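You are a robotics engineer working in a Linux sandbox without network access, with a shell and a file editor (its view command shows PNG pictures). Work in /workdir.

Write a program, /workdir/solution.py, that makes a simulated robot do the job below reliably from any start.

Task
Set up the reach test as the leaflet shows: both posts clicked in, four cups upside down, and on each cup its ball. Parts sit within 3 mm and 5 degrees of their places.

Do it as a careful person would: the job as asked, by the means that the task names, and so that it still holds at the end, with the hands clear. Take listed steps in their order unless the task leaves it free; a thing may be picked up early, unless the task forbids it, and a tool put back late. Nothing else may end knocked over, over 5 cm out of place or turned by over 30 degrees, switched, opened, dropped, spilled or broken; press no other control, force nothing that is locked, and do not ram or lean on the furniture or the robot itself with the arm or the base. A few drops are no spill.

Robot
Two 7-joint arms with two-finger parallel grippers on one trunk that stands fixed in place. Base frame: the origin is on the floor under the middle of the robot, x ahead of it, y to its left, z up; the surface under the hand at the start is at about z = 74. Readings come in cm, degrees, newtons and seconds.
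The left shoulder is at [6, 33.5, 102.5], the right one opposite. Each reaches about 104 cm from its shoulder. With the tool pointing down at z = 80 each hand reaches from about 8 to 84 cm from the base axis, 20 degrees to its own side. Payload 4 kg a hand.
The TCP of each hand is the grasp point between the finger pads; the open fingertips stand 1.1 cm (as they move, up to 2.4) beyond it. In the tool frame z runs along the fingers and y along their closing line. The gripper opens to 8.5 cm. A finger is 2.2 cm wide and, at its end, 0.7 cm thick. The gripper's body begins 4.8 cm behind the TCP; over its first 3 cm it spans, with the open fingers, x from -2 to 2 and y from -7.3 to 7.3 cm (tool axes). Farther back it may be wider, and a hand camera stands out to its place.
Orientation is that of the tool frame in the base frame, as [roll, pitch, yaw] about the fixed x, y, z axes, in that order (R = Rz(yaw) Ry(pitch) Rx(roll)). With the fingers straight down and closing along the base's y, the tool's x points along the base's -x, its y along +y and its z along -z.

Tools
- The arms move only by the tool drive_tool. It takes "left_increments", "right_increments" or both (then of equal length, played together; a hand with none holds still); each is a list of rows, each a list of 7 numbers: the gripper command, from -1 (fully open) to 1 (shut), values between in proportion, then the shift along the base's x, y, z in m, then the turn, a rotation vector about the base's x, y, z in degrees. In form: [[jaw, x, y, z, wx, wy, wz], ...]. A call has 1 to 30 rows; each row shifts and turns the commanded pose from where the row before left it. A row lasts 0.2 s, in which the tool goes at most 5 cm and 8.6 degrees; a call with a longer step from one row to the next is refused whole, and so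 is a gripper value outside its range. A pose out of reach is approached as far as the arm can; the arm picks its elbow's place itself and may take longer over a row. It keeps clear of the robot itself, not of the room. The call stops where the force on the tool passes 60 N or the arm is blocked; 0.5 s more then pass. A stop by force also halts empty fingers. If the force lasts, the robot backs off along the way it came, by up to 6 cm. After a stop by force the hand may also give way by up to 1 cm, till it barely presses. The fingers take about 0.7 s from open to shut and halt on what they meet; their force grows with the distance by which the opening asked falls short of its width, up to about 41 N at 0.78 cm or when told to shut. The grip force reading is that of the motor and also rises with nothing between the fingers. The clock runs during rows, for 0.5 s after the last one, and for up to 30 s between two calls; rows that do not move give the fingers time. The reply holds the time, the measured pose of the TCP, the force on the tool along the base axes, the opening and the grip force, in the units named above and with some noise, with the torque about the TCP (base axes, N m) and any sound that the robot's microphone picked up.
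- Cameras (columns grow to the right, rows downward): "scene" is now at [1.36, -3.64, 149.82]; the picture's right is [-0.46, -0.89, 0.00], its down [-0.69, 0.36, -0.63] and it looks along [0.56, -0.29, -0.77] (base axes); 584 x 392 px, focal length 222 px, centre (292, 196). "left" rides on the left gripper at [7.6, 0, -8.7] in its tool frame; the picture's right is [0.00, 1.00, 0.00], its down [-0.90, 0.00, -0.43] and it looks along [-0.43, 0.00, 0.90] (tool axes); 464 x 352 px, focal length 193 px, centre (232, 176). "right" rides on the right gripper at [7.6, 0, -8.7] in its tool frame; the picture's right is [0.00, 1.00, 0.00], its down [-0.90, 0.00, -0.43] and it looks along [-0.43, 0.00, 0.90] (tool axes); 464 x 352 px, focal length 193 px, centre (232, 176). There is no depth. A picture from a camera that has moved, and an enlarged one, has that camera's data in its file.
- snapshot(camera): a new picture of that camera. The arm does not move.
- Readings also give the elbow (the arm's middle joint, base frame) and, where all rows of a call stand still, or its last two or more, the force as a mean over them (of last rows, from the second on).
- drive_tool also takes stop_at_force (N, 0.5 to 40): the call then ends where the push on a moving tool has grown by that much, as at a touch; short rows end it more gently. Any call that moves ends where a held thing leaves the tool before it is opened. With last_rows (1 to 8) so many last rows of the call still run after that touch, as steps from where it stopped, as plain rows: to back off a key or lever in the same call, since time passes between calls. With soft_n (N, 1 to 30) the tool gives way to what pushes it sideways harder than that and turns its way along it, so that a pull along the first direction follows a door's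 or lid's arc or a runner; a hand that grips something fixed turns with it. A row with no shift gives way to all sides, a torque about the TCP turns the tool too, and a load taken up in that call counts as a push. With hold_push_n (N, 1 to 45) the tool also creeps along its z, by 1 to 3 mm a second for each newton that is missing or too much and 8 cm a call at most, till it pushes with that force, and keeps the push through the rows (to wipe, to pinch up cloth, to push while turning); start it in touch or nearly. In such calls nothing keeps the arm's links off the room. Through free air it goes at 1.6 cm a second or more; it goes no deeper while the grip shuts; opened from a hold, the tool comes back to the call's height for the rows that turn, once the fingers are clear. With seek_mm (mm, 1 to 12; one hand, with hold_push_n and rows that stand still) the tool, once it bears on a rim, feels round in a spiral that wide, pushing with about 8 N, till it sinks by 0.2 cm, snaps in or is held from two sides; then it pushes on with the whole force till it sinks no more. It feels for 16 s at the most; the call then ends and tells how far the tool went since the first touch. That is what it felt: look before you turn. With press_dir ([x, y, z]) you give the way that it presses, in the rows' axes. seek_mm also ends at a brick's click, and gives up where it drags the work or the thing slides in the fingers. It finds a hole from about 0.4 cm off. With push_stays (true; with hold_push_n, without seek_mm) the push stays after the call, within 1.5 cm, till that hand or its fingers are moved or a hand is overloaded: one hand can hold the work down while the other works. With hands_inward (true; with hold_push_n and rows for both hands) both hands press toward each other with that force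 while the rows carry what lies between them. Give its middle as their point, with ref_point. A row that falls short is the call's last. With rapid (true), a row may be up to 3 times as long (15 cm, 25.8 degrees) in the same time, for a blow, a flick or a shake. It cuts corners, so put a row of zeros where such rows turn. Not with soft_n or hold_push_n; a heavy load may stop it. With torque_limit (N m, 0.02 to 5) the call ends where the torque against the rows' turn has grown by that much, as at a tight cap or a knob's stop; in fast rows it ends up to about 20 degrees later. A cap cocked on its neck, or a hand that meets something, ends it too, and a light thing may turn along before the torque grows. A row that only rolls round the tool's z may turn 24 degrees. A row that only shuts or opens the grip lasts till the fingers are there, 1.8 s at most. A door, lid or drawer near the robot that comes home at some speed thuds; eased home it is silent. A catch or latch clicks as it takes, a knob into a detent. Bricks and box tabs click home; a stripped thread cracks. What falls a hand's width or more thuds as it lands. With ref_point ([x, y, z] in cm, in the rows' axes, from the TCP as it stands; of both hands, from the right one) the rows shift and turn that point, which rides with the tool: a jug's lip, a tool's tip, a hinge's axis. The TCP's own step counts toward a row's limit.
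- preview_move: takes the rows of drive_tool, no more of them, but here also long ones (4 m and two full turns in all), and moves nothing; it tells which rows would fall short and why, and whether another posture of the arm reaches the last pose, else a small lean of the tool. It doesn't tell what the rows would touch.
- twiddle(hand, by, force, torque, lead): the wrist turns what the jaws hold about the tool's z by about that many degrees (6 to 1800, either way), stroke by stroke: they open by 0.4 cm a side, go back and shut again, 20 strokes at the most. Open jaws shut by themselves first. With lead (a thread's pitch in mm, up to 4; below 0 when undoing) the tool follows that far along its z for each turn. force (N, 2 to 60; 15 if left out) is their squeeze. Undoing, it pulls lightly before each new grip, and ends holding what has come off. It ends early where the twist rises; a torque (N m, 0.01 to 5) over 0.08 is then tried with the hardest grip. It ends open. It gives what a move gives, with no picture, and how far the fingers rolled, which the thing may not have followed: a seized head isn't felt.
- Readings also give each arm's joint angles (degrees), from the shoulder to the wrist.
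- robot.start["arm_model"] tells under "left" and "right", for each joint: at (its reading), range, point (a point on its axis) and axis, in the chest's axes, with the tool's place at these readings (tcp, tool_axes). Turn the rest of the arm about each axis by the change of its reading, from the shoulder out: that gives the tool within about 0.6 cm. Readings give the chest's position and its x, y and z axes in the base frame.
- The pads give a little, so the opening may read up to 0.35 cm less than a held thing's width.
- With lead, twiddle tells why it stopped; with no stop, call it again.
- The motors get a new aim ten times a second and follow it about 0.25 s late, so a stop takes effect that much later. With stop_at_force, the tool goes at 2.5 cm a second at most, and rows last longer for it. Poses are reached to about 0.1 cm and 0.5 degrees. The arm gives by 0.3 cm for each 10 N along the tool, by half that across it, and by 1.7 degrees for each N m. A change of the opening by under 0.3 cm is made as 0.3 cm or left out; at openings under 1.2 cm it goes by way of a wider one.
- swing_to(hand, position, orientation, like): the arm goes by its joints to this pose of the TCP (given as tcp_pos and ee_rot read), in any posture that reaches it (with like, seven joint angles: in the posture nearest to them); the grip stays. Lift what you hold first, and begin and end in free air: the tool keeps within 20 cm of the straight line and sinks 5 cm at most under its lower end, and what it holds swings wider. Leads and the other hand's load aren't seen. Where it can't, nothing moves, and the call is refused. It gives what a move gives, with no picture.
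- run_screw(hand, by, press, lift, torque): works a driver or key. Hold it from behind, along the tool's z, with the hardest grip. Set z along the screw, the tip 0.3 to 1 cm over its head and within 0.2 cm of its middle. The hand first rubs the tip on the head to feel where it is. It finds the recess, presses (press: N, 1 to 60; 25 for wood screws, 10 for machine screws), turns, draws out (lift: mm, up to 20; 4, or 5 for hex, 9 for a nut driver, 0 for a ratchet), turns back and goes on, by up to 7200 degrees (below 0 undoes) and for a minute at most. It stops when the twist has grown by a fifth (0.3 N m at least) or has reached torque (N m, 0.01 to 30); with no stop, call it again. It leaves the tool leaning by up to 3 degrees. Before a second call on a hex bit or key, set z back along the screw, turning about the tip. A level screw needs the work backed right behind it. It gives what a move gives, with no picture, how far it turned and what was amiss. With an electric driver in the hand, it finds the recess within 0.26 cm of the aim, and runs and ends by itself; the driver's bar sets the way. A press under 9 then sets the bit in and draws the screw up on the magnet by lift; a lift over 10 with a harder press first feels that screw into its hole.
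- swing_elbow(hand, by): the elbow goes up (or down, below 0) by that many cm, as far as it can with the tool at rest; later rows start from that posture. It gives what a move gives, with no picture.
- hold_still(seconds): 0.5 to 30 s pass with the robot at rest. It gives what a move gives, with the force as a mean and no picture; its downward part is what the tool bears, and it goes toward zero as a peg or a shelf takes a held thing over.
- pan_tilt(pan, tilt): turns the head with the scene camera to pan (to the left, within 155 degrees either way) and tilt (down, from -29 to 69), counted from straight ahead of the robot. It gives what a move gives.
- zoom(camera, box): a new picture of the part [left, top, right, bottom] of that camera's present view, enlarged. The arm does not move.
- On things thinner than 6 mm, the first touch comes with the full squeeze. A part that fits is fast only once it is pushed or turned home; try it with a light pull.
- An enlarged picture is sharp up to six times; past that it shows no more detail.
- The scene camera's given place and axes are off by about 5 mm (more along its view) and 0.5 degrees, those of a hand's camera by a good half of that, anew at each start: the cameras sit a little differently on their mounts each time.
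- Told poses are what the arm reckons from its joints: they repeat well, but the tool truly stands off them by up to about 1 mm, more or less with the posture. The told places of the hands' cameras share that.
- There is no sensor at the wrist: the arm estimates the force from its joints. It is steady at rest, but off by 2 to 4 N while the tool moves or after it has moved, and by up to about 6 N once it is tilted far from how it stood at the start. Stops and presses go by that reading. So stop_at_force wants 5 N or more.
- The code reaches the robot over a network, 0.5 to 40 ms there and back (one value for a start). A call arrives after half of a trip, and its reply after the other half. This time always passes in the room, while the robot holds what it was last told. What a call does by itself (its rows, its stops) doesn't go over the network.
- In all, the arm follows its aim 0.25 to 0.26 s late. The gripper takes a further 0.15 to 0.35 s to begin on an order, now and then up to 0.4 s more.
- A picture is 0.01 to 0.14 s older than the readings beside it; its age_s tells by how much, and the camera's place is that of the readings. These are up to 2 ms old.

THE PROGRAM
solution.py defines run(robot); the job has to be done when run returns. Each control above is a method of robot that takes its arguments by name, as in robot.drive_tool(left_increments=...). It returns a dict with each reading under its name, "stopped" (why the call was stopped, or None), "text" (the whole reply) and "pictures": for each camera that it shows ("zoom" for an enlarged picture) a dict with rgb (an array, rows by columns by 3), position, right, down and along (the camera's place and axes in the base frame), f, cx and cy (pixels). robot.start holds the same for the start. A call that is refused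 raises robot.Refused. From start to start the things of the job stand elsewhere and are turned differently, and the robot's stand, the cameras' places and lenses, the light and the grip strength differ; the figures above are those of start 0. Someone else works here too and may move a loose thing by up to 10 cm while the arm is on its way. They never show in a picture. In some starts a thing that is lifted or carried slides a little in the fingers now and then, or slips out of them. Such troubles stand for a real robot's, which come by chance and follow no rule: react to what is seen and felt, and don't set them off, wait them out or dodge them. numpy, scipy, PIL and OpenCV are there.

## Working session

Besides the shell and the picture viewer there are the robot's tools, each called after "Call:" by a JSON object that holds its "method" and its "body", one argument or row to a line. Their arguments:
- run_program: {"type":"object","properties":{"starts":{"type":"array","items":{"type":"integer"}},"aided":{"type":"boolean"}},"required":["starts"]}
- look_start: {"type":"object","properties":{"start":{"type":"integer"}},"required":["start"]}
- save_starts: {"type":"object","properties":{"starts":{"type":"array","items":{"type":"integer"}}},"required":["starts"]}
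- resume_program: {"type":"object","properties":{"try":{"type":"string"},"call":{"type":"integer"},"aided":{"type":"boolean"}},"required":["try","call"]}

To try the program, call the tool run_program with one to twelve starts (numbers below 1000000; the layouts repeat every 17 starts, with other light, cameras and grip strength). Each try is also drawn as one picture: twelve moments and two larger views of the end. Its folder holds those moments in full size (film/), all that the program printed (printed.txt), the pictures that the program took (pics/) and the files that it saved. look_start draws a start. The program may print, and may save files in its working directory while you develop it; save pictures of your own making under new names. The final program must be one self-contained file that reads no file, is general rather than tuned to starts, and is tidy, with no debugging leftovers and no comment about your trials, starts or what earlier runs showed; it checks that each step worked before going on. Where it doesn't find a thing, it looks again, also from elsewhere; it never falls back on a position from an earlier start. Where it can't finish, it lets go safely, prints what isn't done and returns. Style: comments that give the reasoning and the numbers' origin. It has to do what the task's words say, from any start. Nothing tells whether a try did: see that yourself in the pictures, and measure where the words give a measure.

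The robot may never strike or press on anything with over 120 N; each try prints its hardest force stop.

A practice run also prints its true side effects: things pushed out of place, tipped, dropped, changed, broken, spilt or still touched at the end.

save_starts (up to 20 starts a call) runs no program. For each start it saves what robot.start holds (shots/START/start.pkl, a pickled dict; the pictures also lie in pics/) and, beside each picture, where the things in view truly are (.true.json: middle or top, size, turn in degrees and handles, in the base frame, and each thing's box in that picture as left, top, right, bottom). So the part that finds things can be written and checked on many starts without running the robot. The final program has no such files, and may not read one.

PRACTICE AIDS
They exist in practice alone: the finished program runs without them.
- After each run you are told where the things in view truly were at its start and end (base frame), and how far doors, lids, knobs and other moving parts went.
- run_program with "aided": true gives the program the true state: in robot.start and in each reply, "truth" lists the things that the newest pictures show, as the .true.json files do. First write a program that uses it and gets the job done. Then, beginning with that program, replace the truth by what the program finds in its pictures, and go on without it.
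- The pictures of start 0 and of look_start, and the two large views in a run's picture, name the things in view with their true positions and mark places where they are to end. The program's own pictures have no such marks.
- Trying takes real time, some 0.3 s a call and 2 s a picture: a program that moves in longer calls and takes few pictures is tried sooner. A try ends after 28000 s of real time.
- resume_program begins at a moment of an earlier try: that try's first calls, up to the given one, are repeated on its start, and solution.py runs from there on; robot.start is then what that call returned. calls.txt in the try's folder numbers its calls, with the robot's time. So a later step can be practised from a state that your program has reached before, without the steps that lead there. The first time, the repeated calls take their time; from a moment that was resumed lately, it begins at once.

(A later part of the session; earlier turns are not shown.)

```bash
cd /workdir; cat src/35_find.py src/40_robot.py
```

```text
# ---------------------------------------------------------------- finding things

def fit_resting(view, solids, colours, place, reach):
    """Refine the pose of a resting thing: it may have slid and turned, but hardly risen or tipped."""
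    def moved(x):
        return pose(place[:3, 3] + x[:3], turn(x[3:]) @ place[:3, :3])

    x, support, visible = fit([view], solids, colours, lambda x, view: np.linalg.inv(view.pose) @ moved(x),
                              [reach, reach, 0.2 * reach, 2 * reach, 2 * reach, 15], reach)
    return moved(x), support, visible


def find_plate(view, level):
    """The plate, by its four blue seats on grey. Its ruler faces the worker."""
    top = level + PLATE_THICK
    blue = np.float32(from_above([view], lambda v: v.mask("blue"), top + 0.6))
    grey = np.float32(from_above([view], lambda v: v.mask("grey"), top))
    offsets = np.stack(np.mgrid[-56:57, -56:57], -1) * CELL
    best = (0, None)
    for heading in range(-45, 46, 3):
        local = offsets @ about(2, heading)[:2, :2]
        gap = np.linalg.norm(local[:, :, None] - (SOCKETS + BOSSES), axis=-1).min(-1)
        seats, slab = gap < 1.7, (gap > 2.6) & (np.abs(local) < PLATE_HALF).all(-1)
        score = cv2.filter2D(blue, -1, seats / seats.sum()) * cv2.filter2D(grey, -1, slab / slab.sum())
        cell = np.unravel_index(score.argmax(), score.shape)
        if score[cell] > best[0]:
            best = (score[cell], pose([*GRID[cell], top], about(2, heading)))
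    if best[0] < 0.25:
        return None
    place, support, _ = fit_resting(view, PLATE_BLUE, ("blue",), best[1], 0.6)
    level_place = pose(view.on_level(view.project(place[:3, 3]), top), about(2, heading_of(place[:3, 0])))
    return level_place if support > 0.5 else None


def slide(view, part, place, box):
    """Slide the part's silhouette, its origin within a box (left, top, width, height), to where it
    has the part's colours inside and others in a ring around: (score up to 1, pose)."""
    solids, colours = part.look(place, view)
    inside = view.silhouette(solids, place)
    ring = view.silhouette(solids, place, 0.5) - inside
    mouth = view.silhouette(solids[len(part.shape.solids):], place)
    wall = inside - mouth
    if not (wall.any() and ring.any()):
        return 0.0, place
    x, y, w, h = cv2.boundingRect(ring)
    origin = view.project(place[:3, 3]) - [x, y]
    cut = np.float32([[1, 0, int(origin[0]) - box[0]], [0, 1, int(origin[1]) - box[1]]])
    share = min(mouth.sum() / inside.sum(), 0.6)
    scores = 0
    for colour, area, weight in ((part.colour, wall, 1 - share), ("pale", mouth, share), (part.colour, ring, -1)):
        if weight:
            votes = cv2.warpAffine((2 * view.mask(colour) - 1) * (view.hidden == 0), cut, (box[2] + w, box[3] + h))
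            scores += weight / 2 / area.sum() * cv2.matchTemplate(votes, np.float32(area[y:y + h, x:x + w]), cv2.TM_CCORR)
    _, score, _, at = cv2.minMaxLoc(scores)
    return score, pose(view.on_level(np.add(at, box[:2]) + origin % 1, place[2, 3]), place[:3, :3])


def find_part(view, part, room):
    """The best match for a loose part in any of its ways to rest: (quality from 0 to 1, pose)."""
    shape = part.shape
    pixels = np.dstack(np.indices(view.hidden.shape)[::-1])
    possible = (view.hidden == 0) & room.open_table(view.on_level(pixels, room.level + 2))
    _, _, stats, middles = cv2.connectedComponentsWithStats(np.uint8(view.mask(part.colour) * possible))
    matches = []
    for stat, middle in zip(stats[1:], middles[1:]):
        spot = view.on_level(middle, room.level + 2)
        scale = view.f / np.linalg.norm(spot - view.pose[:3, 3])
        # Seen into its mouth, a cup shows only a sliver of its colour, up to 2 cm off its middle.
        least, margin = (0.5, int(2 * scale)) if shape is CUP else (3, 0)
        if stat[cv2.CC_STAT_AREA] < least * scale ** 2:
            continue
        box = stat[:4] + margin * np.array([-1, -1, 2, 2])
        for tilt in shape.rests:
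            lying = 0 < tilt < 180
            for heading in range(0, 360, 15) if lying else (0, 30, 60) if shape.kind == "post" else (0,):
                matches.append(slide(view, part, shape.resting(spot, room.floor(spot), heading, tilt), box))
    results = [(0.0, None)]
    for score, place in sorted(matches, key=lambda match: -match[0])[:6]:
        place, support, visible = fit_resting(view, *part.look(place, view), place, 0.6)
        if score + support > 1 and visible > 0.35 and room.open_table(place[:3, 3]):
            results.append(((score + support) / 2, place))
    return max(results, key=lambda result: result[0])


# ---------------------------------------------------------------- the robot

class Trouble(Exception):
    """A step didn't work; the message tells what was seen or felt."""


class Refusal(Trouble):
    """The robot refused a call; nothing has moved."""


class Link:
    """The robot's controls, and its newest readings."""

    def __init__(self, robot):
        self.robot, self.readings = robot, dict(robot.start)
        self.clicks = 0

    def call(self, control, **arguments):
        try:
            reply = getattr(self.robot, control)(**arguments)
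        except self.robot.Refused as refusal:
            raise Refusal(f"{control} was refused: {refusal}") from refusal
        self.readings.update(reply)
        self.clicks += bool(re.search(r"heard:.*(snap|click)", reply.get("text", "")))
        return reply


class Camera:
    """A camera with its colour gains and, once calibrated, the error of its mount."""

    def __init__(self, link, name, carrier=lambda: np.eye(4)):
        self.link, self.name, self.carrier = link, name, carrier
        picture = link.readings["pictures"][name]
        self.gain, self.mount = table_gain(picture, TABLE_LEVEL), np.eye(4)
        self._remember(picture)

    def _remember(self, picture):
        self.whole = View(picture)
        self.offset = np.linalg.inv(self.carrier()) @ self.whole.told

    def snapshot(self):
        picture = self.link.call("snapshot", camera=self.name)["pictures"][self.name]
        self._remember(picture)
        return View(picture, self.gain, self.mount)

    def zoom(self, points, margin):
        """An enlarged picture of these points and `margin` cm around them."""
        local = apply(np.linalg.inv(self.carrier() @ self.offset @ self.mount), points)
        size, border = self.whole.size, margin * self.whole.f / max(np.median(local[:, 2]), 1)
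        uv = self.whole.pixels(local)
        low, high = np.clip([uv.min(0) - border, uv.max(0) + border], 0, size)
        box = size * np.clip(((high - low) / size).max(), 1 / 6, 1)
        corner = np.clip((low + high - box) / 2, 0, size - box)
        reply = self.link.call("zoom", camera=self.name, box=np.r_[corner, corner + box].tolist())
        return View(reply["pictures"]["zoom"], self.gain, self.mount)


class Hand:
    def __init__(self, link, side):
        self.link, self.side = link, side
        self.outward = 1 if side == "left" else -1
        self.arm = Arm(link.readings["arm_model"][side], np.array(link.readings["chest position"]))
        self.camera = Camera(link, side, lambda: self.tool)
        self.asked = FULL_OPEN
        self.part = None        # what it holds
        self.in_hand = None     # that part's pose in the tool frame

    def read(self, name):
        return np.array(self.link.readings[f"{self.side}_{name}"], float)

    @property
    def tool(self):
        return pose(self.read("tcp_pos"), Rotation.from_euler("xyz", self.read("ee_rot"), True).as_matrix())

    @property
    def joints(self):
        return self.read("joint angles")

    @property
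    def opening(self):
        return float(self.read("grip_width"))

    @property
    def grips(self):
        """Whether something keeps the fingers apart."""
        return self.opening > max(self.asked + 0.08, 1.5)

    def bulk(self):
        """Spheres (tool frame) that cover the hand and what it holds."""
        spheres = hand_spheres(self.opening)
        if self.part is None:
            return spheres
        load = self.part.shape.spheres()
        return np.r_[spheres, np.c_[apply(self.in_hand, load[:, :3]), load[:, 3]]]

    def drive(self, rows=1, shift=(0, 0, 0), spin=(0, 0, 0), **options):
        """Equal rows that add up to this shift (cm) and turn (degrees)."""
        row = [1 - 2 * self.asked / FULL_OPEN, *np.divide(shift, 100 * rows), *np.divide(spin, rows)]
        return self.link.call("drive_tool", **{self.side + "_increments": [list(map(float, row))] * rows},
                              **options)

    def line(self, target, step=2.0, **options):
        """Move straight to a pose, `step` cm a row; returns why it stopped short, if it did."""
        tool = self.tool
        shift, spin = target[:3, 3] - tool[:3, 3], turn_between(tool[:3, :3], target[:3, :3])
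        rows = int(np.clip(np.ceil(max(np.linalg.norm(shift) / step, np.linalg.norm(spin) / 5)), 1, 30))
        return self.drive(rows, shift, spin, **options)["stopped"]

    def move(self, target, step=2.0, **options):
        """A straight move that is meant to touch nothing. After a push the commanded pose lags
        behind the measured one, so the rest of the way may need a second go."""
        for _ in range(3):
            stopped = self.line(target, step, **options)
            short = np.linalg.norm(self.tool[:3, 3] - target[:3, 3])
            if stopped or short < 0.12:
                break
        if stopped or short > 0.4:
            raise Trouble(f"the {self.side} hand ended {short:.1f} cm short ({stopped or 'not stopped'})")

    def height(self, over):
        return self.tool[2, 3] - over[2, 3]

    def swing(self, target, joints):
        stopped = self.link.call(
            "swing_to", hand=self.side, position=target[:3, 3].tolist(), like=joints.tolist(),
            orientation=Rotation.from_matrix(target[:3, :3]).as_euler("xyz", True).tolist())["stopped"]
        if stopped:
            raise Trouble(f"the {self.side} arm's swing was stopped: {stopped}")

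    def grip(self, width):
        self.asked = float(np.clip(width, 0, FULL_OPEN))
        self.drive()

    def take(self, part):
        """Close the fingers on a part. Cups and balls are shells that crack at about 25 N, so they
        first get 5 to 10 N; the gripper's least step, 0.3 cm, then adds 6 to 11 N."""
        shape, in_hand = part.shape, part.shape.held(part.pose, self.tool)
        self.grip(shape.span(in_hand) - shape.squeeze if shape.squeeze else 0)
        if shape.squeeze and self.grips and self.read("grip_force") < 10.5:
            self.grip(self.asked - 0.31)
        if not self.grips:
            raise Trouble(f"the fingers closed to {self.opening:.1f} cm")
        self.part, self.in_hand = part, in_hand
```

```bash
cd /workdir; cat src/50_plan.py
```

```text
# ---------------------------------------------------------------- planning

HOVER = 6.0                             # the hand looks from this far above its work, then goes straight down
PLAY = 1.6                              # the fingers open this much wider than the part
SWIVELS = np.arange(-60, 61, 15)
LEANS = np.arange(-150, 151, 15)

# Poses for a part, the cost of getting on from each to its seat, and whether they are that seat.
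Goals = namedtuple("Goals", "poses onward seated")
Grasp = namedtuple("Grasp", "cost hand tool swivel goals")


def grasps(shape):
    """Tool poses (ROLLS x LEANS) in a part's frame. All close across its axis; a positive lean
    lowers the camera's side, so that it sees under the part."""
    steep = (np.abs(LEANS) > 110)[:, None]      # from its lower end, with the tips short of its top
    return (pose(steep * shape.waist * UP, slants(ROLLS, LEANS) @ POINT_DOWN)
            @ pose((shape.depth - 0.5 * steep - fingertip(shape.width)) * UP))


def lean_of(tools):
    return np.degrees(np.arctan2(-tools[..., 2, 0], -tools[..., 2, 2]))


class Planner:
    """Chooses postures and ways that keep an arm clear of the room, the parts and the other arm."""

    def __init__(self, hands, parts):
        self.hands, self.parts, self.room = hands, parts, None
        self.random = np.random.default_rng(0)

    def distance(self, points, without):
        """From points (n x 3) to the room and to all parts but those named; right up to about 8 cm."""
        distance = self.room.distance(points)
        for part in self.parts:
            if part.pose is not None and part not in without:
                near = np.abs(points - part.pose[:3, 3]).max(1) < 16
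                distance[near] = np.minimum(distance[near], part.shape.distance(part.pose, points[near]))
        return distance

    def gaps(self, hand, centres, radii, without=None):
        """Least gap between an arm's spheres (... x n x 3) and all but the table top."""
        other = self.hands[self.hands[0] is hand]
        robot = np.r_[np.column_stack(arm_spheres(other.arm, other.joints)),
                      np.c_[apply(other.tool, [[0, 0, -3], [2, 0, -12], [0, 0, -21]]), [8, 9.5, 5]],
                      [[0, 0, z, 14] for z in range(80, 151, 10)]]                  # trunk and head
        points = centres.reshape(-1, 3)
        distance = np.minimum(self.distance(points, (without, hand.part)),
                              (cdist(points, robot[:, :3]) - robot[:, 3]).min(1))
        return (distance.reshape(centres.shape[:-1]) - radii).min(-1)

    def rate(self, hand, tools, width, without=None, rise=HOVER, play=PLAY):
        """The cost (inf where it can't be done) and the best elbow swivel for coming down by `rise`
        to each tool pose, and working the fingers there round something this wide. An easy one
        costs about 2."""
        cost = np.full((len(tools), len(SWIVELS)), np.inf)
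        lean = lean_of(tools)
        # Coming straight down needs a level closing line; a joint near its end throws the elbow about.
        some = np.flatnonzero((np.abs(tools[:, 2, 1]) < 0.2) & (lean > -50) & (lean < 70))
        q = hand.arm.inverse(np.stack([tools[some], shifted(tools[some], rise * UP)])[:, :, None], SWIVELS)
        slack = hand.arm.slack(q).min(0) * (np.abs(q[1] - q[0]).max(-1) < 30)
        usable = slack.max(1) > 10
        if usable.any():
            some, q, slack = some[usable], np.nan_to_num(q[:, usable]), slack[usable]
            bulk = np.unique(np.r_[hand_spheres(width), hand_spheres(width + play)], axis=0)
            centres = apply(tools[some], bulk[:, :3])
            hand_gap = np.min([self.gaps(hand, centres + up * UP, bulk[:, 3], without)
                               for up in np.linspace(0, rise, 4)], 0)
            hand_gap[(centres[..., 2] - bulk[:, 3]).min(1) < self.room.level + 0.25] = 0
            arm_gap = self.gaps(hand, *arm_spheres(hand.arm, q)).min(0)
            sight = apply(tools[some], np.linspace(CAMERA[:3, 3], 0, 6)[1:-1])
            blind = self.gaps(hand, sight, 1.0, without) < 0
            with np.errstate(divide="ignore"):
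                cost[some] = ((2 / np.maximum(hand_gap - 0.1, 0) + ((lean[some] - 30) / 35) ** 2 + 5 * blind)[:, None]
                              + 4 / np.maximum(arm_gap - 0.7, 0) + 8 / np.maximum(slack - 10, 0)
                              + (SWIVELS / 60) ** 2)
        return cost.min(1), SWIVELS[cost.argmin(1)]

    def best_placing(self, hand, part, in_hand, goals):
        """(cost, goal pose, swivel) for the easiest of the goals, with the part held like this."""
        cost, swivel = self.rate(hand, goals.poses @ np.linalg.inv(in_hand), part.shape.width, part)
        k = (cost + goals.onward).argmin()
        return (cost + goals.onward)[k], goals.poses[k], swivel[k]

    def best_picking(self, part, place, goals):
        """The easiest grasp that gets the part from this place to one of the goals."""
        best = Grasp(np.inf, None, None, None, goals)
        tools = place @ grasps(part.shape)
        for hand in self.hands:
            cost, swivel = (a.reshape(tools.shape[:2]) for a in
                            self.rate(hand, tools.reshape(-1, 4, 4), part.shape.width, part))
            cost += part.troubles * self.random.uniform(0, 2, cost.shape)   # don't repeat what failed
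            if goals.seated and part.shape.kind == "post":
                cost[:, LEANS < 25] = np.inf        # the disc would hide the peg from the camera
            for k in sorted(zip(cost.argmin(0), range(len(LEANS))), key=cost.__getitem__):
                if cost[k] < best.cost:
                    total = cost[k] + self.best_placing(hand, part, part.shape.held(place, tools[k]), goals)[0]
                    if total < best.cost:
                        best = Grasp(total, hand, tools[k], swivel[k], goals)
        return best

    def seat(self, part):
        return Goals(part.goal(self.room.plate) @ part.shape.twins, 0.0, True)

    def free_places(self, part):
        """Where on the bare table the part can be let go, to stand or to lie with its top toward the
        robot. It may be let go 25 degrees askew: a cup topples from 48, a post on its disc from 70."""
        shape, level = part.shape, self.room.level
        spots = np.array([[x, y, level + 1] for x in range(32, 60, 2) for y in range(-32, 31, 2)])
        space = np.where(self.room.open_table(spots), self.distance(spots, [part]), 0)
        crowding = np.maximum(8 - space, 0) + np.linalg.norm(spots[:, :2] - [44, -5], axis=1) / 10
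        rolls, spheres = pose(np.zeros(3), about(2, ROLLS)), shape.spheres()
        poses, onward = [], []

        def offer(places, cost):
            places = np.array([place for place in places if self.clearance(part, place, spheres) > 2]).reshape(-1, 4, 4)
            poses.append((places[:, None] @ (shape.twins if shape is BALL else rolls)).reshape(-1, 4, 4))
            onward.append(np.full(len(poses[-1]), min(cost, 40)))

        for _ in range(4):
            spot = spots[crowding.argmin()]
            crowding[np.linalg.norm(spots - spot, axis=1) < 9] = np.inf
            if shape is not TALL_POST:      # on its 2 cm peg that would tip too easily
                standing = shape.resting(spot, level)
                cost = self.best_picking(part, standing, self.seat(part)).cost
                offer([standing], cost)
                if shape is CUP:
                    offer([shape.resting(spot, level, heading, 25) for heading in ROLLS], cost + 1)
            after = Goals(poses[-1], onward[-1], False) if shape is CUP else self.seat(part)
            for tilt, heading in product(shape.rests[1:2], range(120, 241, 30)):
                middle = spot + (shape.foot - 3) * about(2, heading)[:, 0]
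                lying = [shape.resting(middle, level, heading, tilt + askew) for askew in (0, 25)]
                cost = self.best_picking(part, lying[0], after).cost if len(after.poses) else np.inf
                offer(lying[:1], cost)
                offer(lying[1:], cost + 1)
        if not sum(map(len, poses)):
            raise Trouble("no free place on the table")
        return Goals(np.concatenate(poses), np.concatenate(onward), False)

    def clearance(self, part, place, spheres):
        return (self.distance(apply(place, spheres[:, :3]), [part]) - spheres[:, 3]).min()

    def best_shove(self, part):
        """The easiest way to push a part into the open with the shut fingers: a Grasp whose tool
        pose is behind the part, and how far to push from there."""
        hull, spheres = apply(part.pose, part.shape.hull), part.shape.spheres()
        middle, fingers = (hull.min(0) + hull.max(0)) / 2, hand_spheres(0)
        turns = slants(ROLLS, (-30, -15, 0, 15, 30, 45)) @ POINT_DOWN
        best = (Grasp(np.inf, None, None, None, None), None)
        for roll, sign in product(range(len(ROLLS)), (1, -1)):
            way = sign * turns[roll, 0, :, 1]       # along the closing line, with a finger's flat back
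            # The tips, 0.7 cm thick, start 0.7 cm behind the part and pass over the 1.2 cm plate.
            start = middle - way * (((middle - hull) @ way).max() + 1.4)
            start[2] = self.room.floor(middle) + 1.55
            tools = pose(start, turns[roll]) @ pose(-fingertip(0) * UP)
            tools[:, 2, 3] += start[2] - (apply(tools, fingers[:, :3])[..., 2] - fingers[:, 3]).min(1)
            for hand in self.hands:
                cost, swivel = self.rate(hand, tools, 0, play=0)
                for length in np.arange(2, 13, 2) if np.isfinite(cost.min()) else ():
                    cost = np.maximum(cost, self.rate(hand, shifted(tools, length * way), 0, part, play=0)[0])
                    if self.clearance(part, shifted(part.pose, length * way + 0.5 * UP), spheres) < 0:
                        break
                    end = np.array([[*(middle + length * way)[:2], self.room.level + 0.6]])
                    space = np.where(self.room.open_table(end + 8 * way), self.distance(end, [part]), 0)[0]
                    total = cost.min() + 3 * max(7 - space, 0) + length / 4 + part.troubles * self.random.uniform(0, 2)
                    if length > 2 and total < best[0].cost:
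                        best = (Grasp(total, hand, tools[cost.argmin()], swivel[cost.argmin()], None), length * way)
        return best

    def way(self, hand, target, swivel):
        """Joint postures to pass on the way to the target, the last being the target's own."""
        arm, bulk = hand.arm, hand.bulk()
        start, end = hand.joints, arm.inverse(target, swivel)
        if arm.slack(end) < 0:
            raise Trouble("out of reach")

        def gaps_at(q):
            centres = apply(arm.forward(q)[2], bulk[:, :3])
            # The arm model is good to 1 cm, and the links' spheres are 1 cm larger than the links.
            return np.min([self.gaps(hand, centres, bulk[:, 3]),
                           (centres[..., 2] - bulk[:, 3]).min(-1) - self.room.level,
                           self.gaps(hand, *arm_spheres(arm, q)) + 1], 0)

        def raised(tool, turned, heights):
            return [[q] for q in (arm.inverse(shifted(tool, h * UP), turned) for h in heights) if arm.slack(q) > 0]

        outs = [[]] + raised(hand.tool, arm.swivel(start), (5, 12))
        ins = [[]] + raised(target, swivel, (5, 12))
        middle = (([start] + outs[-1])[-1] + ([end] + ins[-1])[-1]) / 2
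        detours = [q for q in middle + self.random.normal(0, 16, (60, 7)) if arm.slack(q) > 0]
        routes = [a + b for a in outs for b in ins] + [outs[-1] + [q] + ins[-1] for q in detours]
        needed = min(1.5, gaps_at(np.array([start, end])).min() - 0.3)
        best = (np.inf, None)
        for route in routes:
            stops = [start, *route, end]
            q = np.concatenate([np.linspace(a, b, int(np.abs(b - a).max() / 2) + 2)
                                for a, b in zip(stops, stops[1:])])
            gaps = gaps_at(q)
            crowding = np.sum(np.maximum(3.5 - gaps, 0) ** 2)
            if gaps.min() > needed:
                best = min(best, (crowding + len(q) / 10, stops), key=lambda option: option[0])
                if crowding < 3:
                    break
        if best[1] is None:
            raise Trouble("no clear way")
        return [q for a, b in zip(best[1], best[1][1:]) for q in legs(arm, a, b)]

    def go(self, hand, target, swivel):
        stops = self.way(hand, target, swivel)
        while stops:
            try:
                hand.swing(hand.arm.forward(stops[0])[2] if stops[1:] else target, stops[0])
                stops.pop(0)
            except Refusal:
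                if np.abs(stops[0] - hand.joints).max() < 15:
                    raise
                stops.insert(0, (hand.joints + stops[0]) / 2)


def legs(arm, start, end):
    """Halve a swing till each piece is well within swing_to's bounds (20 cm aside, 5 cm down) and
    leaves no doubt about which way round the tool turns."""
    track = arm.forward(np.linspace(start, end, 21))[2][:, :3, 3]
    aside = np.linalg.norm(track - np.linspace(track[0], track[-1], 21), axis=1).max()
    if aside < 12 and track[:, 2].min() > track[[0, -1], 2].min() - 3 and np.abs(end - start).max() < 100:
        return [end]
    return legs(arm, start, (start + end) / 2) + legs(arm, (start + end) / 2, end)
```

```bash
cd /workdir; cat src/60_job.py
```

```text
# ---------------------------------------------------------------- the job

class Job:
    def __init__(self, robot):
        self.link = Link(robot)
        self.hands = [Hand(self.link, side) for side in ("left", "right")]
        self.head = Camera(self.link, "scene")
        self.parts = leaflet_steps()
        self.planner = Planner(self.hands, self.parts)
        self.level, self.plate, self.calibrated = TABLE_LEVEL, None, False
        self.wide, self.overviews = None, []

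    # ------------------------------------------------------------ looking

    def screen(self, view, part=None, plate=False):
        """Mark in a view what hides this part (or the plate), or can't be told from it by colour."""
        view.hidden[:] = 0
        for hand in self.hands:
            spheres = hand_spheres(hand.opening)
            view.hide_spheres(apply(hand.tool, spheres[:, :3]), spheres[:, 3])
            view.hide_spheres(*arm_spheres(hand.arm, hand.joints))
        if part is None and not plate:
            return view
        if part is not None and part.colour == "blue":
            view.hidden |= view.silhouette(PLATE_BLUE, self.plate, 0.1)
        depth = np.inf if plate or part.pose is None else np.linalg.norm(part.pose[:3, 3] - view.pose[:3, 3])
        for other in self.parts:
            if other is not part and other.pose is not None and (
                    np.linalg.norm(other.pose[:3, 3] - view.pose[:3, 3]) < depth
                    or other.colour in alike(part.colour)):
                view.hidden |= view.silhouette(other.shape.solids, other.pose, 0.15)
        return view

    def locate(self, view, part, reach, headings=(0,)):
        """Refit a part near where it was last seen: (pose, support, visible)."""
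        self.screen(view, part)
        return max((fit_resting(view, *part.look(part.pose, view), part.pose @ pose(np.zeros(3), about(2, heading)), reach)
                    for heading in headings), key=lambda result: result[1])

    def search(self, view):
        """Check the loose parts against a view, and seek those that aren't where they were."""
        for part in self.parts:
            if not part.placed and part.pose is not None:
                place, support, visible = self.locate(view, part, 0.5)
                if visible > 0.4 and (support < 0.65 or np.linalg.norm((place - part.pose)[:3, 3]) > 0.4):
                    part.pose = None
        for part in self.parts:
            if part.pose is None and self.calibrated and (not isinstance(part.seat, Part) or part.seat.placed):
                part.pose = part.goal(self.plate)       # it may have fallen onto its seat
                place, support, visible = self.locate(view, part, 0.6)
                part.pose = place if support > 0.75 and visible > 0.5 else None
        missing = [part for part in self.parts if part.pose is None]
        while missing:
            # Of parts that share a colour, the clearest match goes first and is then masked out.
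            (quality, place), part = max(((find_part(self.screen(view, part), part, self.planner.room), part)
                                          for part in missing if part.colour == missing[0].colour),
                                         key=lambda result: result[0][0])
            part.pose = place
            missing.remove(part)

    def seek(self, part):
        """Look for a lost part all over the table: from the head, then from close by with the hands."""
        spots = [np.array([x, y, self.level]) for y in (-10, -36, 16, 42) for x in (70, 40)]
        for by_hand, spot in product((False, True), spots):
            if by_hand:
                hand = self.hands[int(spot[1] < 0)]
                try:
                    self.park(self.hands[self.hands[0] is hand])
                    self.look_at(hand, spot, 35, 0, 15)
                except Trouble:
                    continue
            view = hand.camera.snapshot() if by_hand else self.head.zoom([spot], 18)
            part.pose = find_part(self.screen(view, part), part, self.planner.room)[1]
            if part.pose is not None:
                self.account_for([part])
                return
        raise Trouble("it is nowhere to be seen")

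    def survey(self):
        """With both arms aside, map the room and the parts anew from the head."""
        for hand in self.hands:
            self.park(hand)
        self.wide = self.wide or self.head.snapshot()
        if not self.calibrated:
            self.plate = find_plate(self.wide, self.level)
            if self.plate is None:
                raise Trouble("the plate isn't in sight")
        view = self.head.zoom(apply(self.plate, [[30, 30, 0], [30, -38, 0], [-26, 28, 0], [-26, -38, 0]]), 2)
        self.overviews = [self.screen(view), self.screen(self.wide)]
        self.planner.room = Room(self.overviews, self.level, self.plate)
        self.check_placed()
        self.search(view)
        for view in self.overviews:
            self.screen(view).hidden |= view.silhouette([PLATE_SLAB, *PLATE_BLUE], self.plate, 0.7)
        self.account_for([part for part in self.parts if part.pose is not None])

    def account_for(self, parts):
        """Whatever else the head's views show on the table is an obstacle."""
        for view, part in product(self.overviews, parts):
            view.hidden |= view.silhouette([part.shape.hull], part.pose, 0.7)
        self.planner.room.add_clutter(self.overviews)

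    def check_placed(self):
        """See that the top of each stack is in its place; what bears it must then be right too."""
        placed = [part for part in self.parts if part.placed]
        if not placed:
            return
        view = self.head.zoom(np.concatenate([apply(part.pose, part.shape.hull) for part in placed]), 2)
        for part in reversed(placed):
            if not any(other.placed and other.seat is part for other in placed):
                place, support, visible = self.locate(view, part, 0.4)
                # This view is good to 0.07 cm. Aim well inside the task's 3 mm, but not for ever.
                tolerance = 0.3 if part.shape.kind == "post" else min(0.19 + 0.04 * part.redone, 0.3)
                if visible > 0.25:
                    part.pose = place if support > 0.5 else None
                    if part.pose is None or not self.in_place(part, place, tolerance):
                        print(f"The {part.name} isn't seen in its place.")
                        part.placed, part.redone = False, part.redone + 1

    def in_place(self, part, place, tolerance, tilt=4):
        goal = part.goal(self.plate)
        return (np.linalg.norm(place[:3, 3] - goal[:3, 3]) < tolerance
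                and (part.shape is BALL or angle(place[:3, 2], UP) < tilt))

    # ------------------------------------------------------------ getting ready

    def park(self, hand):
        """Ahead of its shoulder, above the leaflet's height and out of the head's view of the table."""
        target = pose([52, 34 * hand.outward, self.level + 40], about(2, 60 * hand.outward) @ POINT_DOWN)
        if np.linalg.norm(hand.tool[:3, 3] - target[:3, 3]) > 1:
            self.planner.go(hand, target, 0)

    def look_at(self, hand, point, distance, roll, lean):
        """Bring the hand's camera to face a point from this distance, about so rolled and leant."""
        turns = (slants(ROLLS, LEANS) @ POINT_DOWN).reshape(-1, 3, 3)
        # 8 degrees off the tool's z is the middle of the view that the fingers leave free.
        tools = pose(point - turns @ (CAMERA[:3, 3] + distance * about(1, -8)[:, 2]), turns)
        cost, swivel = self.planner.rate(hand, tools, FULL_OPEN - PLAY, rise=0)
        cost += (wrap(np.repeat(ROLLS, len(LEANS)) - roll) / 25) ** 2 + ((lean_of(tools) - lean) / 10) ** 2
        if not np.isfinite(cost.min()):
            raise Trouble("no posture to look from")
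        self.planner.go(hand, tools[cost.argmin()], swivel[cost.argmin()])

    def calibrate(self):
        """Fit the plate's place and the three cameras' mounts to views of its four seats.

        Seen with the tool rolled and leant in different ways, a mount's error moves the seats about
        while the plate's own place doesn't.
        """
        seats, views = np.concatenate(PLATE_BLUE), {}
        for k, hand in enumerate(self.hands):
            for roll, lean in ((60, 0), (150, 0), (75, 40), (0, 40)):
                self.look_at(hand, self.plate[:3, 3], 27, roll * hand.outward, lean)
                views[self.screen(hand.camera.zoom(apply(self.plate, seats), 4), plate=True)] = k
            self.park(hand)
        found = [place for place in (find_plate(view, self.level) for view in list(views)[::3])
                 if place is not None]
        if not found:
            raise Trouble("the hands' cameras don't show the plate")
        rough = pose(np.median(found, 0)[:3, 3], found[0][:3, :3])

        def plate(x):
            return pose(rough[:3, 3] + x[:3], about(2, x[3]) @ rough[:3, :3])

        def mount(x, k):
            return nudge(x[4 + 6 * k:10 + 6 * k])

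        error = np.array([0.5, 0.5, 0.8, 0.5, 0.5, 0.5])    # as told for the head; a good half for a hand
        x, support, _ = fit(list(views), PLATE_BLUE, ("blue",),
                            lambda x, view: np.linalg.inv(view.told @ mount(x, views[view])) @ plate(x),
                            np.r_[1, 1, 0.3, 2, 0.6 * error, 0.6 * error], 1.2)
        view = self.screen(self.head.zoom(apply(self.plate, seats), 4), plate=True)
        offset = np.r_[(plate(x) - self.plate)[:3, 3] @ view.told[:3, :3], 0, 0, 0]
        y, head_support, _ = fit([view], PLATE_BLUE, ("blue",),
                                 lambda y, view: np.linalg.inv(view.told @ nudge(y)) @ plate(x), error, 1.0, offset)
        if min(support, head_support) < 0.6:
            raise Trouble("the views of the plate don't agree")
        for k, hand in enumerate(self.hands):
            hand.camera.mount = mount(x, k)
        self.head.mount, self.plate, self.wide, self.calibrated = nudge(y), plate(x), None, True
        self.level = self.plate[2, 3] - PLATE_THICK
        for part in self.parts:
            part.pose = None

    # ------------------------------------------------------------ picking up

    def choose(self, part, aside):
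        """The grasp for taking the part to its seat or, where that is easier, by way of a free place."""
        options = [] if aside else [self.planner.best_picking(part, part.pose, self.planner.seat(part))]
        if aside or options[0].cost > 15:       # easy ones cost about 5; gaps of 2 or 3 mm bring it to 15
            options.append(self.planner.best_picking(part, part.pose, self.planner.free_places(part)))
        return min(options, key=lambda grasp: grasp.cost + 3 * (not grasp.goals.seated))

    def hover(self, grasp, opening):
        self.park(self.hands[self.hands[0] is grasp.hand])
        grasp.hand.grip(opening)
        self.planner.go(grasp.hand, shifted(grasp.tool, HOVER * UP), grasp.swivel)

    def follow(self, hand, part, tool):
        """Look at the part from above the tool pose, and return that pose corrected; or None if the
        part is found too far off for that."""
        before = part.pose
        upright = abs(before[2, 2]) > 0.9
        # From the head, a standing post's disc hides how its peg is turned.
        headings = (0, 30, -30) if upright and part.shape.kind == "post" else (0,)
        view = hand.camera.zoom(apply(before, part.shape.hull), 2)
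        part.pose, support, visible = self.locate(view, part, 0.8, headings)
        if support < 0.55 or visible < 0.3:
            part.pose = None
            part.pose = find_part(self.screen(hand.camera.snapshot(), part), part, self.planner.room)[1]
            if part.pose is None:
                raise Trouble("it is no longer where it was")
        elif np.linalg.norm((part.pose - before)[:3, 3]) < 0.7:
            spin = np.eye(3) if upright or part.shape is BALL else about(2, heading_of(part.pose[:3, 2]) - heading_of(before[:3, 2]))
            return pose(part.pose[:3, 3] + spin @ (tool - before)[:3, 3], spin @ tool[:3, :3])
        self.account_for([part])
        return None

    def pick(self, hand, part, tool):
        hand.move(shifted(tool, HOVER * UP))
        hand.move(tool, stop_at_force=8)
        place, support, visible = self.locate(hand.camera.zoom(apply(part.pose, part.shape.hull), 1.5), part, 0.5)
        if visible > 0.25 and (support < 0.5 or np.linalg.norm(place[:3, 3] - part.pose[:3, 3]) > 0.5):
            raise Trouble("it isn't between the fingers")
        hand.take(part)
        hand.move(shifted(hand.tool, HOVER * UP))

    def shove(self, part):
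        """There is no room for the fingers round the part: push it into the open."""
        grasp, push = self.planner.best_shove(part)
        if grasp.hand is None:
            raise Trouble("there is no room to grasp it or to push it free")
        self.hover(grasp, 0)
        grasp.hand.move(grasp.tool, stop_at_force=8)
        grasp.hand.line(shifted(grasp.tool, push), stop_at_force=8)
        part.pose = None
        grasp.hand.move(shifted(grasp.hand.tool, -0.7 * unit(push)))
        grasp.hand.move(shifted(grasp.hand.tool, HOVER * UP))

    # ------------------------------------------------------------ putting down

    def measure_held(self, hand, view):
        """Update the held part's pose in the hand: it may have slid or pivoted between the pads."""
        part, tool, before = hand.part, hand.tool, hand.in_hand
        part.pose = tool @ before
        self.screen(view, part)

        def held(x):
            return pose(before[:3, 3] + x[:3], turn(x[3:6]) @ before[:3, :3])

        def in_camera(x, view):
            return np.linalg.inv(view.pose) @ tool @ np.diag([1, 1 - part.shape.give * (1 + x[6]), 1, 1]) @ held(x)

        for reach in (0.4, 1.2):
            x, support, visible = fit([view], *part.look(part.pose, view), in_camera,
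                                      np.r_[np.array([1, 0.25, 1, 10, 15, 10]) * reach, 0.5], reach)
            if support > 0.7 and visible > 0.2:
                hand.in_hand = part.shape.held(held(x), np.eye(4))
                part.pose = tool @ hand.in_hand
                return
        raise Trouble("it isn't seen in the hand")

    def seat_offset(self, view, part):
        """How far to aim off: what is left of the arm's and camera's errors shows in the seat's place."""
        if isinstance(part.seat, Part):
            solids, colours, place = part.seat.shape.solids, alike(part.seat.colour), part.seat.pose
            self.screen(view, part.seat)
        else:
            solids, colours, place = [PLATE_BLUE[(SOCKETS + BOSSES).index(part.seat)]], ("blue",), self.plate
            self.screen(view, plate=True)
        x, support, visible = fit([view], solids, colours,
                                  lambda x, view: np.linalg.inv(view.pose) @ shifted(place, x), [0.1, 0.1, 0.1], 0.3)
        if support < 0.5 and visible > 0.3:
            raise Trouble("its seat isn't as it should be")
        if isinstance(part.seat, Part):     # go halfway to where the head saw the bearing part stand
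            x[:2] += (place - part.seat.goal(self.plate))[:2, 3] / 2
        return x

    def carry(self, hand, goals):
        """Bring the held part over the easiest of the goal poses, and return that one."""
        cost, goal, swivel = self.planner.best_placing(hand, hand.part, hand.in_hand, goals)
        if not np.isfinite(cost):
            raise Trouble("no room for the hand to put it there")
        self.planner.go(hand, shifted(goal @ np.linalg.inv(hand.in_hand), HOVER * UP), swivel)
        return goal

    def aligned(self, hand, goal):
        """The tool pose that puts the held part at the goal; a round part isn't turned about its axis."""
        now = hand.tool @ hand.in_hand
        if hand.part.shape is CUP:
            spin = turn_between(goal[:3, :3], now[:3, :3]) @ goal[:3, 2]
            goal = goal @ pose(np.zeros(3), about(2, spin))
        return goal @ np.linalg.inv(hand.in_hand)

    def release(self, hand):
        part, hand.part = hand.part, None
        part.pose = hand.tool @ hand.in_hand
        hand.grip(part.shape.width + PLAY)
        hand.move(shifted(hand.tool, HOVER * UP))

    def set_down(self, hand, goals, look=True):
        part = hand.part
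        goal = self.carry(hand, goals)
        if look:
            self.measure_held(hand, hand.camera.zoom(apply(hand.tool @ hand.in_hand, part.shape.hull), 1.5))
        tool = self.aligned(hand, goal)
        hand.move(shifted(tool, HOVER * UP))
        hand.line(tool, stop_at_force=6)
        self.release(hand)

    def put_on_seat(self, hand):
        part = hand.part
        goal = self.carry(hand, self.planner.seat(part))
        height = 3.0 + SOCKET_DEPTH * (part.shape.kind == "post")
        hand.move(shifted(self.aligned(hand, goal), height * UP))
        for _ in range(5):
            points = np.r_[apply(hand.tool @ hand.in_hand, part.shape.hull),
                           apply(shifted(goal, -part.shape.foot * UP), lathe([(2.7, 0), (2.7, -2)]) @ goal[:3, :3])]
            view = hand.camera.zoom(points, 1)
            self.measure_held(hand, view)
            seat = shifted(goal, self.seat_offset(view, part))
            tool = self.aligned(hand, seat)
            above, before = shifted(tool, height * UP), hand.tool
            hand.move(above)
            if (np.linalg.norm(above[:3, 3] - before[:3, 3]) > 0.4
                    or np.linalg.norm(turn_between(before[:3, :3], above[:3, :3])) > 4):
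                continue
            if part.shape.kind == "post":
                seated = self.click_in(hand, tool)
            else:
                hand.line(tool, 1.0, stop_at_force=6)
                self.measure_held(hand, hand.camera.zoom(apply(tool @ hand.in_hand, part.shape.hull), 1))
                # Caught on the seat's top it would be 0.7 cm too high, or tilted by 9 degrees.
                seated = self.in_place(part, shifted(part.pose, goal[:3, 3] - seat[:3, 3]), 0.3, 6)
            if seated:
                self.release(hand)
                part.placed, part.pose = True, goal
                return
            hand.move(shifted(hand.tool, height * UP))
        raise Trouble("it doesn't settle on its seat")

    def click_in(self, hand, home):
        """Slide the peg into its socket and press it home; tells whether it clicked and holds."""
        clicks, down = self.link.clicks, [0, 0, -1]
        hand.move(shifted(home, (SOCKET_DEPTH + 0.4) * UP), 1.0)
        hand.line(shifted(home, 0.2 * UP), 0.2, stop_at_force=8)
        if hand.height(home) > SOCKET_DEPTH / 2:        # it stands on the rim
            hand.drive(20, hold_push_n=20, seek_mm=3, press_dir=down)
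        for force in (20, 28, 36):
            if self.link.clicks == clicks and hand.height(home) < SOCKET_DEPTH / 2:
                hand.drive(10, hold_push_n=force, press_dir=down)
        if self.link.clicks == clicks:
            return False
        # Ease off, then pull lightly: a post that is home takes about 20 N to come out.
        pressed = hand.tool
        for _ in range(2):
            hand.line(shifted(pressed, 1.2 * UP), 0.1, stop_at_force=6)
        return hand.height(pressed) < 0.3

    # ------------------------------------------------------------ the whole

    def transfer(self, part, aside):
        """Bring the part one move nearer to its seat, or set it aside."""
        if part.pose is None:
            self.seek(part)
        for _ in range(4):
            grasp = self.choose(part, aside)
            if grasp.cost > 50:
                return self.shove(part)
            self.hover(grasp, part.shape.width + PLAY)
            tool = self.follow(grasp.hand, part, grasp.tool)
            if tool is not None:
                break
        else:
            raise Trouble("it isn't seen in one place twice")
        if part.shape.kind != "post" and not aside and self.in_place(part, part.pose, 0.12):
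            part.placed = True
            return
        self.pick(grasp.hand, part, tool)
        if grasp.goals.seated:
            self.put_on_seat(grasp.hand)
        else:
            self.set_down(grasp.hand, grasp.goals)

    def top_of(self, part):
        """The part itself or, if it bears others, the uppermost of them."""
        for other in self.parts:
            if other.seat is part and other.pose is not None and self.in_place(other, other.pose, 1.5, 30):
                other.placed = False
                return self.top_of(other)
        return part

    def let_go(self):
        """After a trouble: put down what is still held, open the fingers and come up from the table."""
        for hand in self.hands:
            try:
                if hand.part is not None and hand.grips:
                    hand.move(shifted(hand.tool, 3 * UP))
                    self.set_down(hand, self.planner.free_places(hand.part), look=False)
            except Trouble as trouble:
                print(f"Putting the {hand.part.name if hand.part else 'part'} aside: {trouble}.")
                if hand.part is not None and hand.grips:
                    hand.line(shifted(hand.tool, (self.level + 2 - hand.tool[2, 3]) * UP), stop_at_force=6)
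            if hand.part is not None:
                hand.part.pose, hand.part = None, None
            if hand.tool[2, 3] < self.level + 20:
                hand.grip(hand.opening + PLAY)
                hand.line(shifted(hand.tool, HOVER * UP), stop_at_force=15)

    def prepare(self, attempt):
        """Face the table, a little differently at each attempt, then find the plate and calibrate."""
        self.link.call("pan_tilt", pan=-12 + (0, 12, -12)[attempt % 3], tilt=52)
        self.wide = None
        self.planner.room = Room([self.screen(self.head.snapshot())], self.level)
        self.survey()
        self.calibrate()

    def run(self):
        """Always take the first part that isn't in its place, so that anything undone is done again."""
        tries = dict.fromkeys([None, *self.parts], 0)
        while max(tries.values()) < 14:
            part = None
            try:
                if not self.calibrated:
                    self.prepare(tries[None])
                self.survey()
                part = next((part for part in self.parts if not part.placed), None)
                if part is None:
                    print("The reach test is set up.")
                    return
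                top = self.top_of(part)
                self.transfer(top, aside=top is not part)
            except Trouble as trouble:
                if part is not None:
                    part.troubles += 1
                print(f"{part.name.capitalize() if part else 'Looking round'}: {trouble}.")
                self.let_go()
            tries[part] += 1
        print("Not done:", ", ".join(part.name for part in self.parts if not part.placed) or "the last check")


def run(robot):
    Job(robot).run()
```

```bash
cd /workdir; cat src/90_debug.py; cat lg.sh; cat resume.txt; ls runs | tail -20; cat runs/034_start7/calls.txt | sed -n 150,215p | cut -c1-220
```

```text
# ======== dev only
import time as _t, traceback as _tb, pickle as _pk
np.set_printoptions(precision=2, suppress=True, linewidth=200)
_N = [0]; _J = [None]; _calls = [0]
def _log(*a): print(f"[{_calls[0]} {_J[0].link.readings['time_s']:.0f}s]" if _J[0] else '', *a, flush=True)
_call = Link.call
def _lcall(self, control, **a):
    _calls[0] += 1
    r = _call(self, control, **a)
    extra = [l for l in r.get('text', '').split('\n') if any(k in l.lower() for k in ('heard', 'touch'))]
    if r.get('stopped') or extra or 'hold_push_n' in a or a.get('stop_at_force', 0) == 6:
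        side = a.get('hand') or ('left' if 'left_increments' in a else 'right')
        _log('   ', control, side, 'z', r[side + '_tcp_pos'][2], 'F', r[side + '_force'], 'stopped:', str(r.get('stopped'))[:110], [e[:70] for e in extra])
    return r
Link.call = _lcall
SAVE = True
_vi = View.__init__
def _vinit(self, picture, gain=1.0, mount=np.eye(4)):
    _vi(self, picture, gain, mount); self.gain = gain; self.name = picture
View.__init__ = _vinit
_base = [0]
_fit = fit
def fit(views, solids, colour, in_camera, spread, reach, start=0.0):
    import sys
    x, s, v = _fit(views, solids, colour, in_camera, spread, reach, start)
    f = sys._getframe(1); names = []
    while f: names.append(f.f_code.co_name); f = f.f_back
    who = next((n for n in names if n in ('measure_held', 'seat_offset', 'calibrate', 'follow', 'pick', 'check_placed', 'find_part', 'find_plate', 'search')), '?')
    if who not in ('find_part', 'find_plate', 'search'):
        _N[0] += 1
        _log(f'  fit#{_N[0]} {who} {'+'.join(colour)} x={x} sup={s:.2f} vis={v:.2f}')
        ims = []
        for view in views:
            im = np.uint8(np.clip(view.rgb * 255, 0, 255)); im[view.hidden > 0] //= np.array([1, 2, 1], np.uint8)
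            pl = in_camera(x, view); p, n = view.outline(solids, pl); uv = view.pixels(apply(pl, p))
            off, seen = view.edges(colour, uv, n, 5, view.f / pl[2, 3]) if colour == ('blue',) else view.rim(uv, n, 3)
            for (u, w), o in zip(uv, off): cv2.circle(im, (int(u * 16), int(w * 16)), 16, (0, 255, 0) if abs(o) < max(1.2, .09 * view.f / pl[2, 3]) else (255, 0, 0), -1, cv2.LINE_AA, 4)
            ims.append(im)
        if len(views) == 1 and SAVE:
            _pk.dump(dict(pic={**view.name, 'rgb': cv2.imencode('.png', view.name['rgb'], [cv2.IMWRITE_PNG_COMPRESSION, 3])[1]}, gain=view.gain, pose=view.pose, hidden=np.packbits(view.hidden > 0), place=pl, first=in_camera(0 * x, view), colour=colour, solids=solids, who=who), open(f'f{_N[0]:03d}.pkl', 'wb'))
        if len(ims) == 8: ims = [np.vstack([np.hstack(ims[:4]), np.hstack(ims[4:])])]
        cv2.imwrite(f'f{_N[0]:03d}_{who}.jpg', ims[0][..., ::-1])
    return x, s, v
def _wrap(cls, name, show):
    old = getattr(cls, name)
    def new(self, *a, **k):
        t = _t.process_time(); r = old(self, *a, **k); m = show(self, a, r)
        if m: _log(name, m, f'({_t.process_time() - t:.1f})')
        return r
    setattr(cls, name, new)
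def _tl(T): return f'{T[:3, 3]} roll {np.degrees(np.arctan2(-T[0, 1], T[1, 1])):.0f} lean {lean_of(T):.0f}'
_wrap(Job, 'choose', lambda s, a, r: f'{a[0].name} at {a[0].pose[:3, 3]} tilt {angle(a[0].pose[:3, 2], UP):.0f} seated={r.goals.seated} cost {r.cost:.1f} ' + (f'{r.hand.side} {_tl(r.tool)} sw {r.swivel}' if r.hand else ''))
_wrap(Planner, 'best_shove', lambda s, a, r: f'cost {r[0].cost:.1f} ' + (f'{r[0].hand.side} {_tl(r[0].tool)} push {r[1]}' if r[0].hand else ''))
_wrap(Job, 'carry', lambda s, a, r: '' if a[1].seated else f'aside to {r[:3, 3]} tilt {angle(r[:3, 2], UP):.0f} {_tl(a[0].tool)}')
_wrap(Planner, 'way', lambda s, a, r: f'{a[0].side} {_tl(a[1])} sw {a[2]} legs {len(r)}')
_wrap(Hand, 'grip', lambda s, a, r: f'{a[0]:.2f} -> {s.opening} F {s.read("grip_force")}' if s.asked < s.opening - .05 or a[0] < 4.5 else '')
_wrap(Job, 'calibrate', lambda s, a, r: f'plate {s.plate[:3, 3]}')
def _keep(s, a, r):
    _pk.dump(dict(plate=s.plate, level=s.level, mounts=[c.mount for c in (s.head, s.hands[0].camera, s.hands[1].camera)], parts=[(p.pose, p.placed) for p in s.parts], start=_S[0], asked=[h.asked for h in s.hands]), open(f'state{_calls[0]}.pkl', 'wb'))
    m = [p.name for p in s.parts if p.pose is None]
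    return 'missing ' + str(m) if m else ''
_wrap(Job, 'survey', _keep)
_S = [None]
def run(robot):
    import os, types
    try:
        if set(robot.start.get('pictures', {})) >= {'left', 'right'}:
            _S[0] = robot.start
            _J[0] = job = Job(robot)
            job.run()
        else:
            f, _, code = open('/workdir/resume.txt').read().partition('\n'); d = _pk.load(open('/workdir/runs/' + f, 'rb')); _S[0] = d['start']
            _base[0] = _calls[0] = int(f.split('state')[1][:-4])
            _J[0] = job = Job(types.SimpleNamespace(start=d['start']))
            job.link.robot = robot; job.link.readings.update(robot.start)
            job.plate, job.level, job.calibrated = d['plate'], d['level'], True
            for c, m in zip((job.head, job.hands[0].camera, job.hands[1].camera), d['mounts']): c.mount = m
            for p, (a, b) in zip(job.parts, d['parts']): p.pose, p.placed = a, b
            for h, a in zip(job.hands, d['asked']): h.asked = a
            exec(code.strip() or 'job.run()', {**globals(), 'job': job})
    except Exception: print(''.join(_tb.format_exc().splitlines(True)[-7:]))
    _log('placed', sum(p.placed for p in job.parts))
    print(' ' * 1500)
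#!/bin/sh
# lg.sh run [grep-args]: log without routine lines
grep -v '^\s*$' runs/$1/printed.txt | grep -v -E "check_placed|search| way |calibrate" | sed -E 's/stopped in row [0-9]+ \((left|right) hand\): //; s/the force on the tool changed by as much.*/FORCE/; s/; the commanded pose.*//; s/ +/ /g' | cut -c1-150
034_start7/state189.pkl
h=job.hands[0]; R=job.link.robot; h.asked=3.32
def tr():
    r=R.zoom(camera='left',box=[60,50,404,350])
    c=[t for t in r['truth'] if 'cup' in t['name']]
    if not c: return None
    t=min(c,key=lambda t:np.linalg.norm(np.array(t['centre'])-h.tool[:3,3]))
    return np.round(np.array(t['centre'])-h.tool[:3,3],1), t.get('tilt')
print(h.tool[:3,3],h.opening,tr())
ax=h.tool[:3,1]; sg=1 if lean_of(pose(h.tool[:3,3],turn(ax*5)@h.tool[:3,:3]))>lean_of(h.tool) else -1
for k in range(9):
    r=h.drive(5,(-0.5,0,0.3),sg*ax*10); print(k,f"{r['time_s']:.1f}",round(lean_of(h.tool)),h.opening,h.read('grip_force'),tr(),'LEFT' if r['stopped'] else '')
    if r['stopped']: break
023_start4
023_start5
023_start6
024_start2
025_start10
025_start11
025_start12
025_start7
025_start8
025_start9
026_start8
027_start8
028_start8
029_start8
030_start8
031_start2
032_start2
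033_start2
034_start7
035_start7
150 268.3 s zoom
151 269.1 s zoom
152 269.1 s snapshot
153 269.1 s zoom
154 269.8 s zoom
155 276.8 s drive_tool
156 281.5 s swing_to
157 286.1 s swing_to
158 287.1 s swing_to
159 287.1 s zoom
160 287.8 s drive_tool
161 290.8 s drive_tool
162 290.8 s zoom
163 291.9 s drive_tool
164 293.1 s drive_tool
165 294.2 s drive_tool
166 296.6 s swing_to
167 297.7 s drive_tool
168 300.6 s drive_tool
169 304.5 s swing_to
170 308.4 s swing_to
171 308.5 s zoom
172 309.1 s zoom
173 310.7 s drive_tool
174 313.5 s swing_to
175 313.5 s zoom
176 314.3 s drive_tool
177 317.2 s drive_tool
178 317.9 s drive_tool
179 318.6 s drive_tool
180 318.6 s zoom
181 319.8 s drive_tool
182 320.5 s drive_tool
183 321.6 s drive_tool
184 324.5 s swing_to
185 325.6 s drive_tool
186 328.5 s drive_tool
187 331.3 s swing_to
188 331.4 s zoom
189 332.2 s zoom
190 333.8 s drive_tool
191 337.8 s swing_to
192 341.9 s swing_to
193 346.0 s swing_to
194 350.0 s swing_to
195 350.0 s zoom
196 350.8 s drive_tool
197 353.7 s drive_tool
198 353.7 s zoom
199 355.1 s drive_tool
200 355.8 s drive_tool
201 357.1 s drive_tool
202 358.2 s swing_to
203 362.8 s swing_to
204 363.7 s drive_tool
205 366.6 s drive_tool
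206 370.1 s swing_to
207 373.5 s swing_to
208 376.9 s swing_to
209 380.3 s swing_to
210 380.3 s zoom
211 381.1 s zoom
212 381.5 s zoom
213 381.5 s zoom
214 381.6 s zoom
215 381.6 s zoom
```

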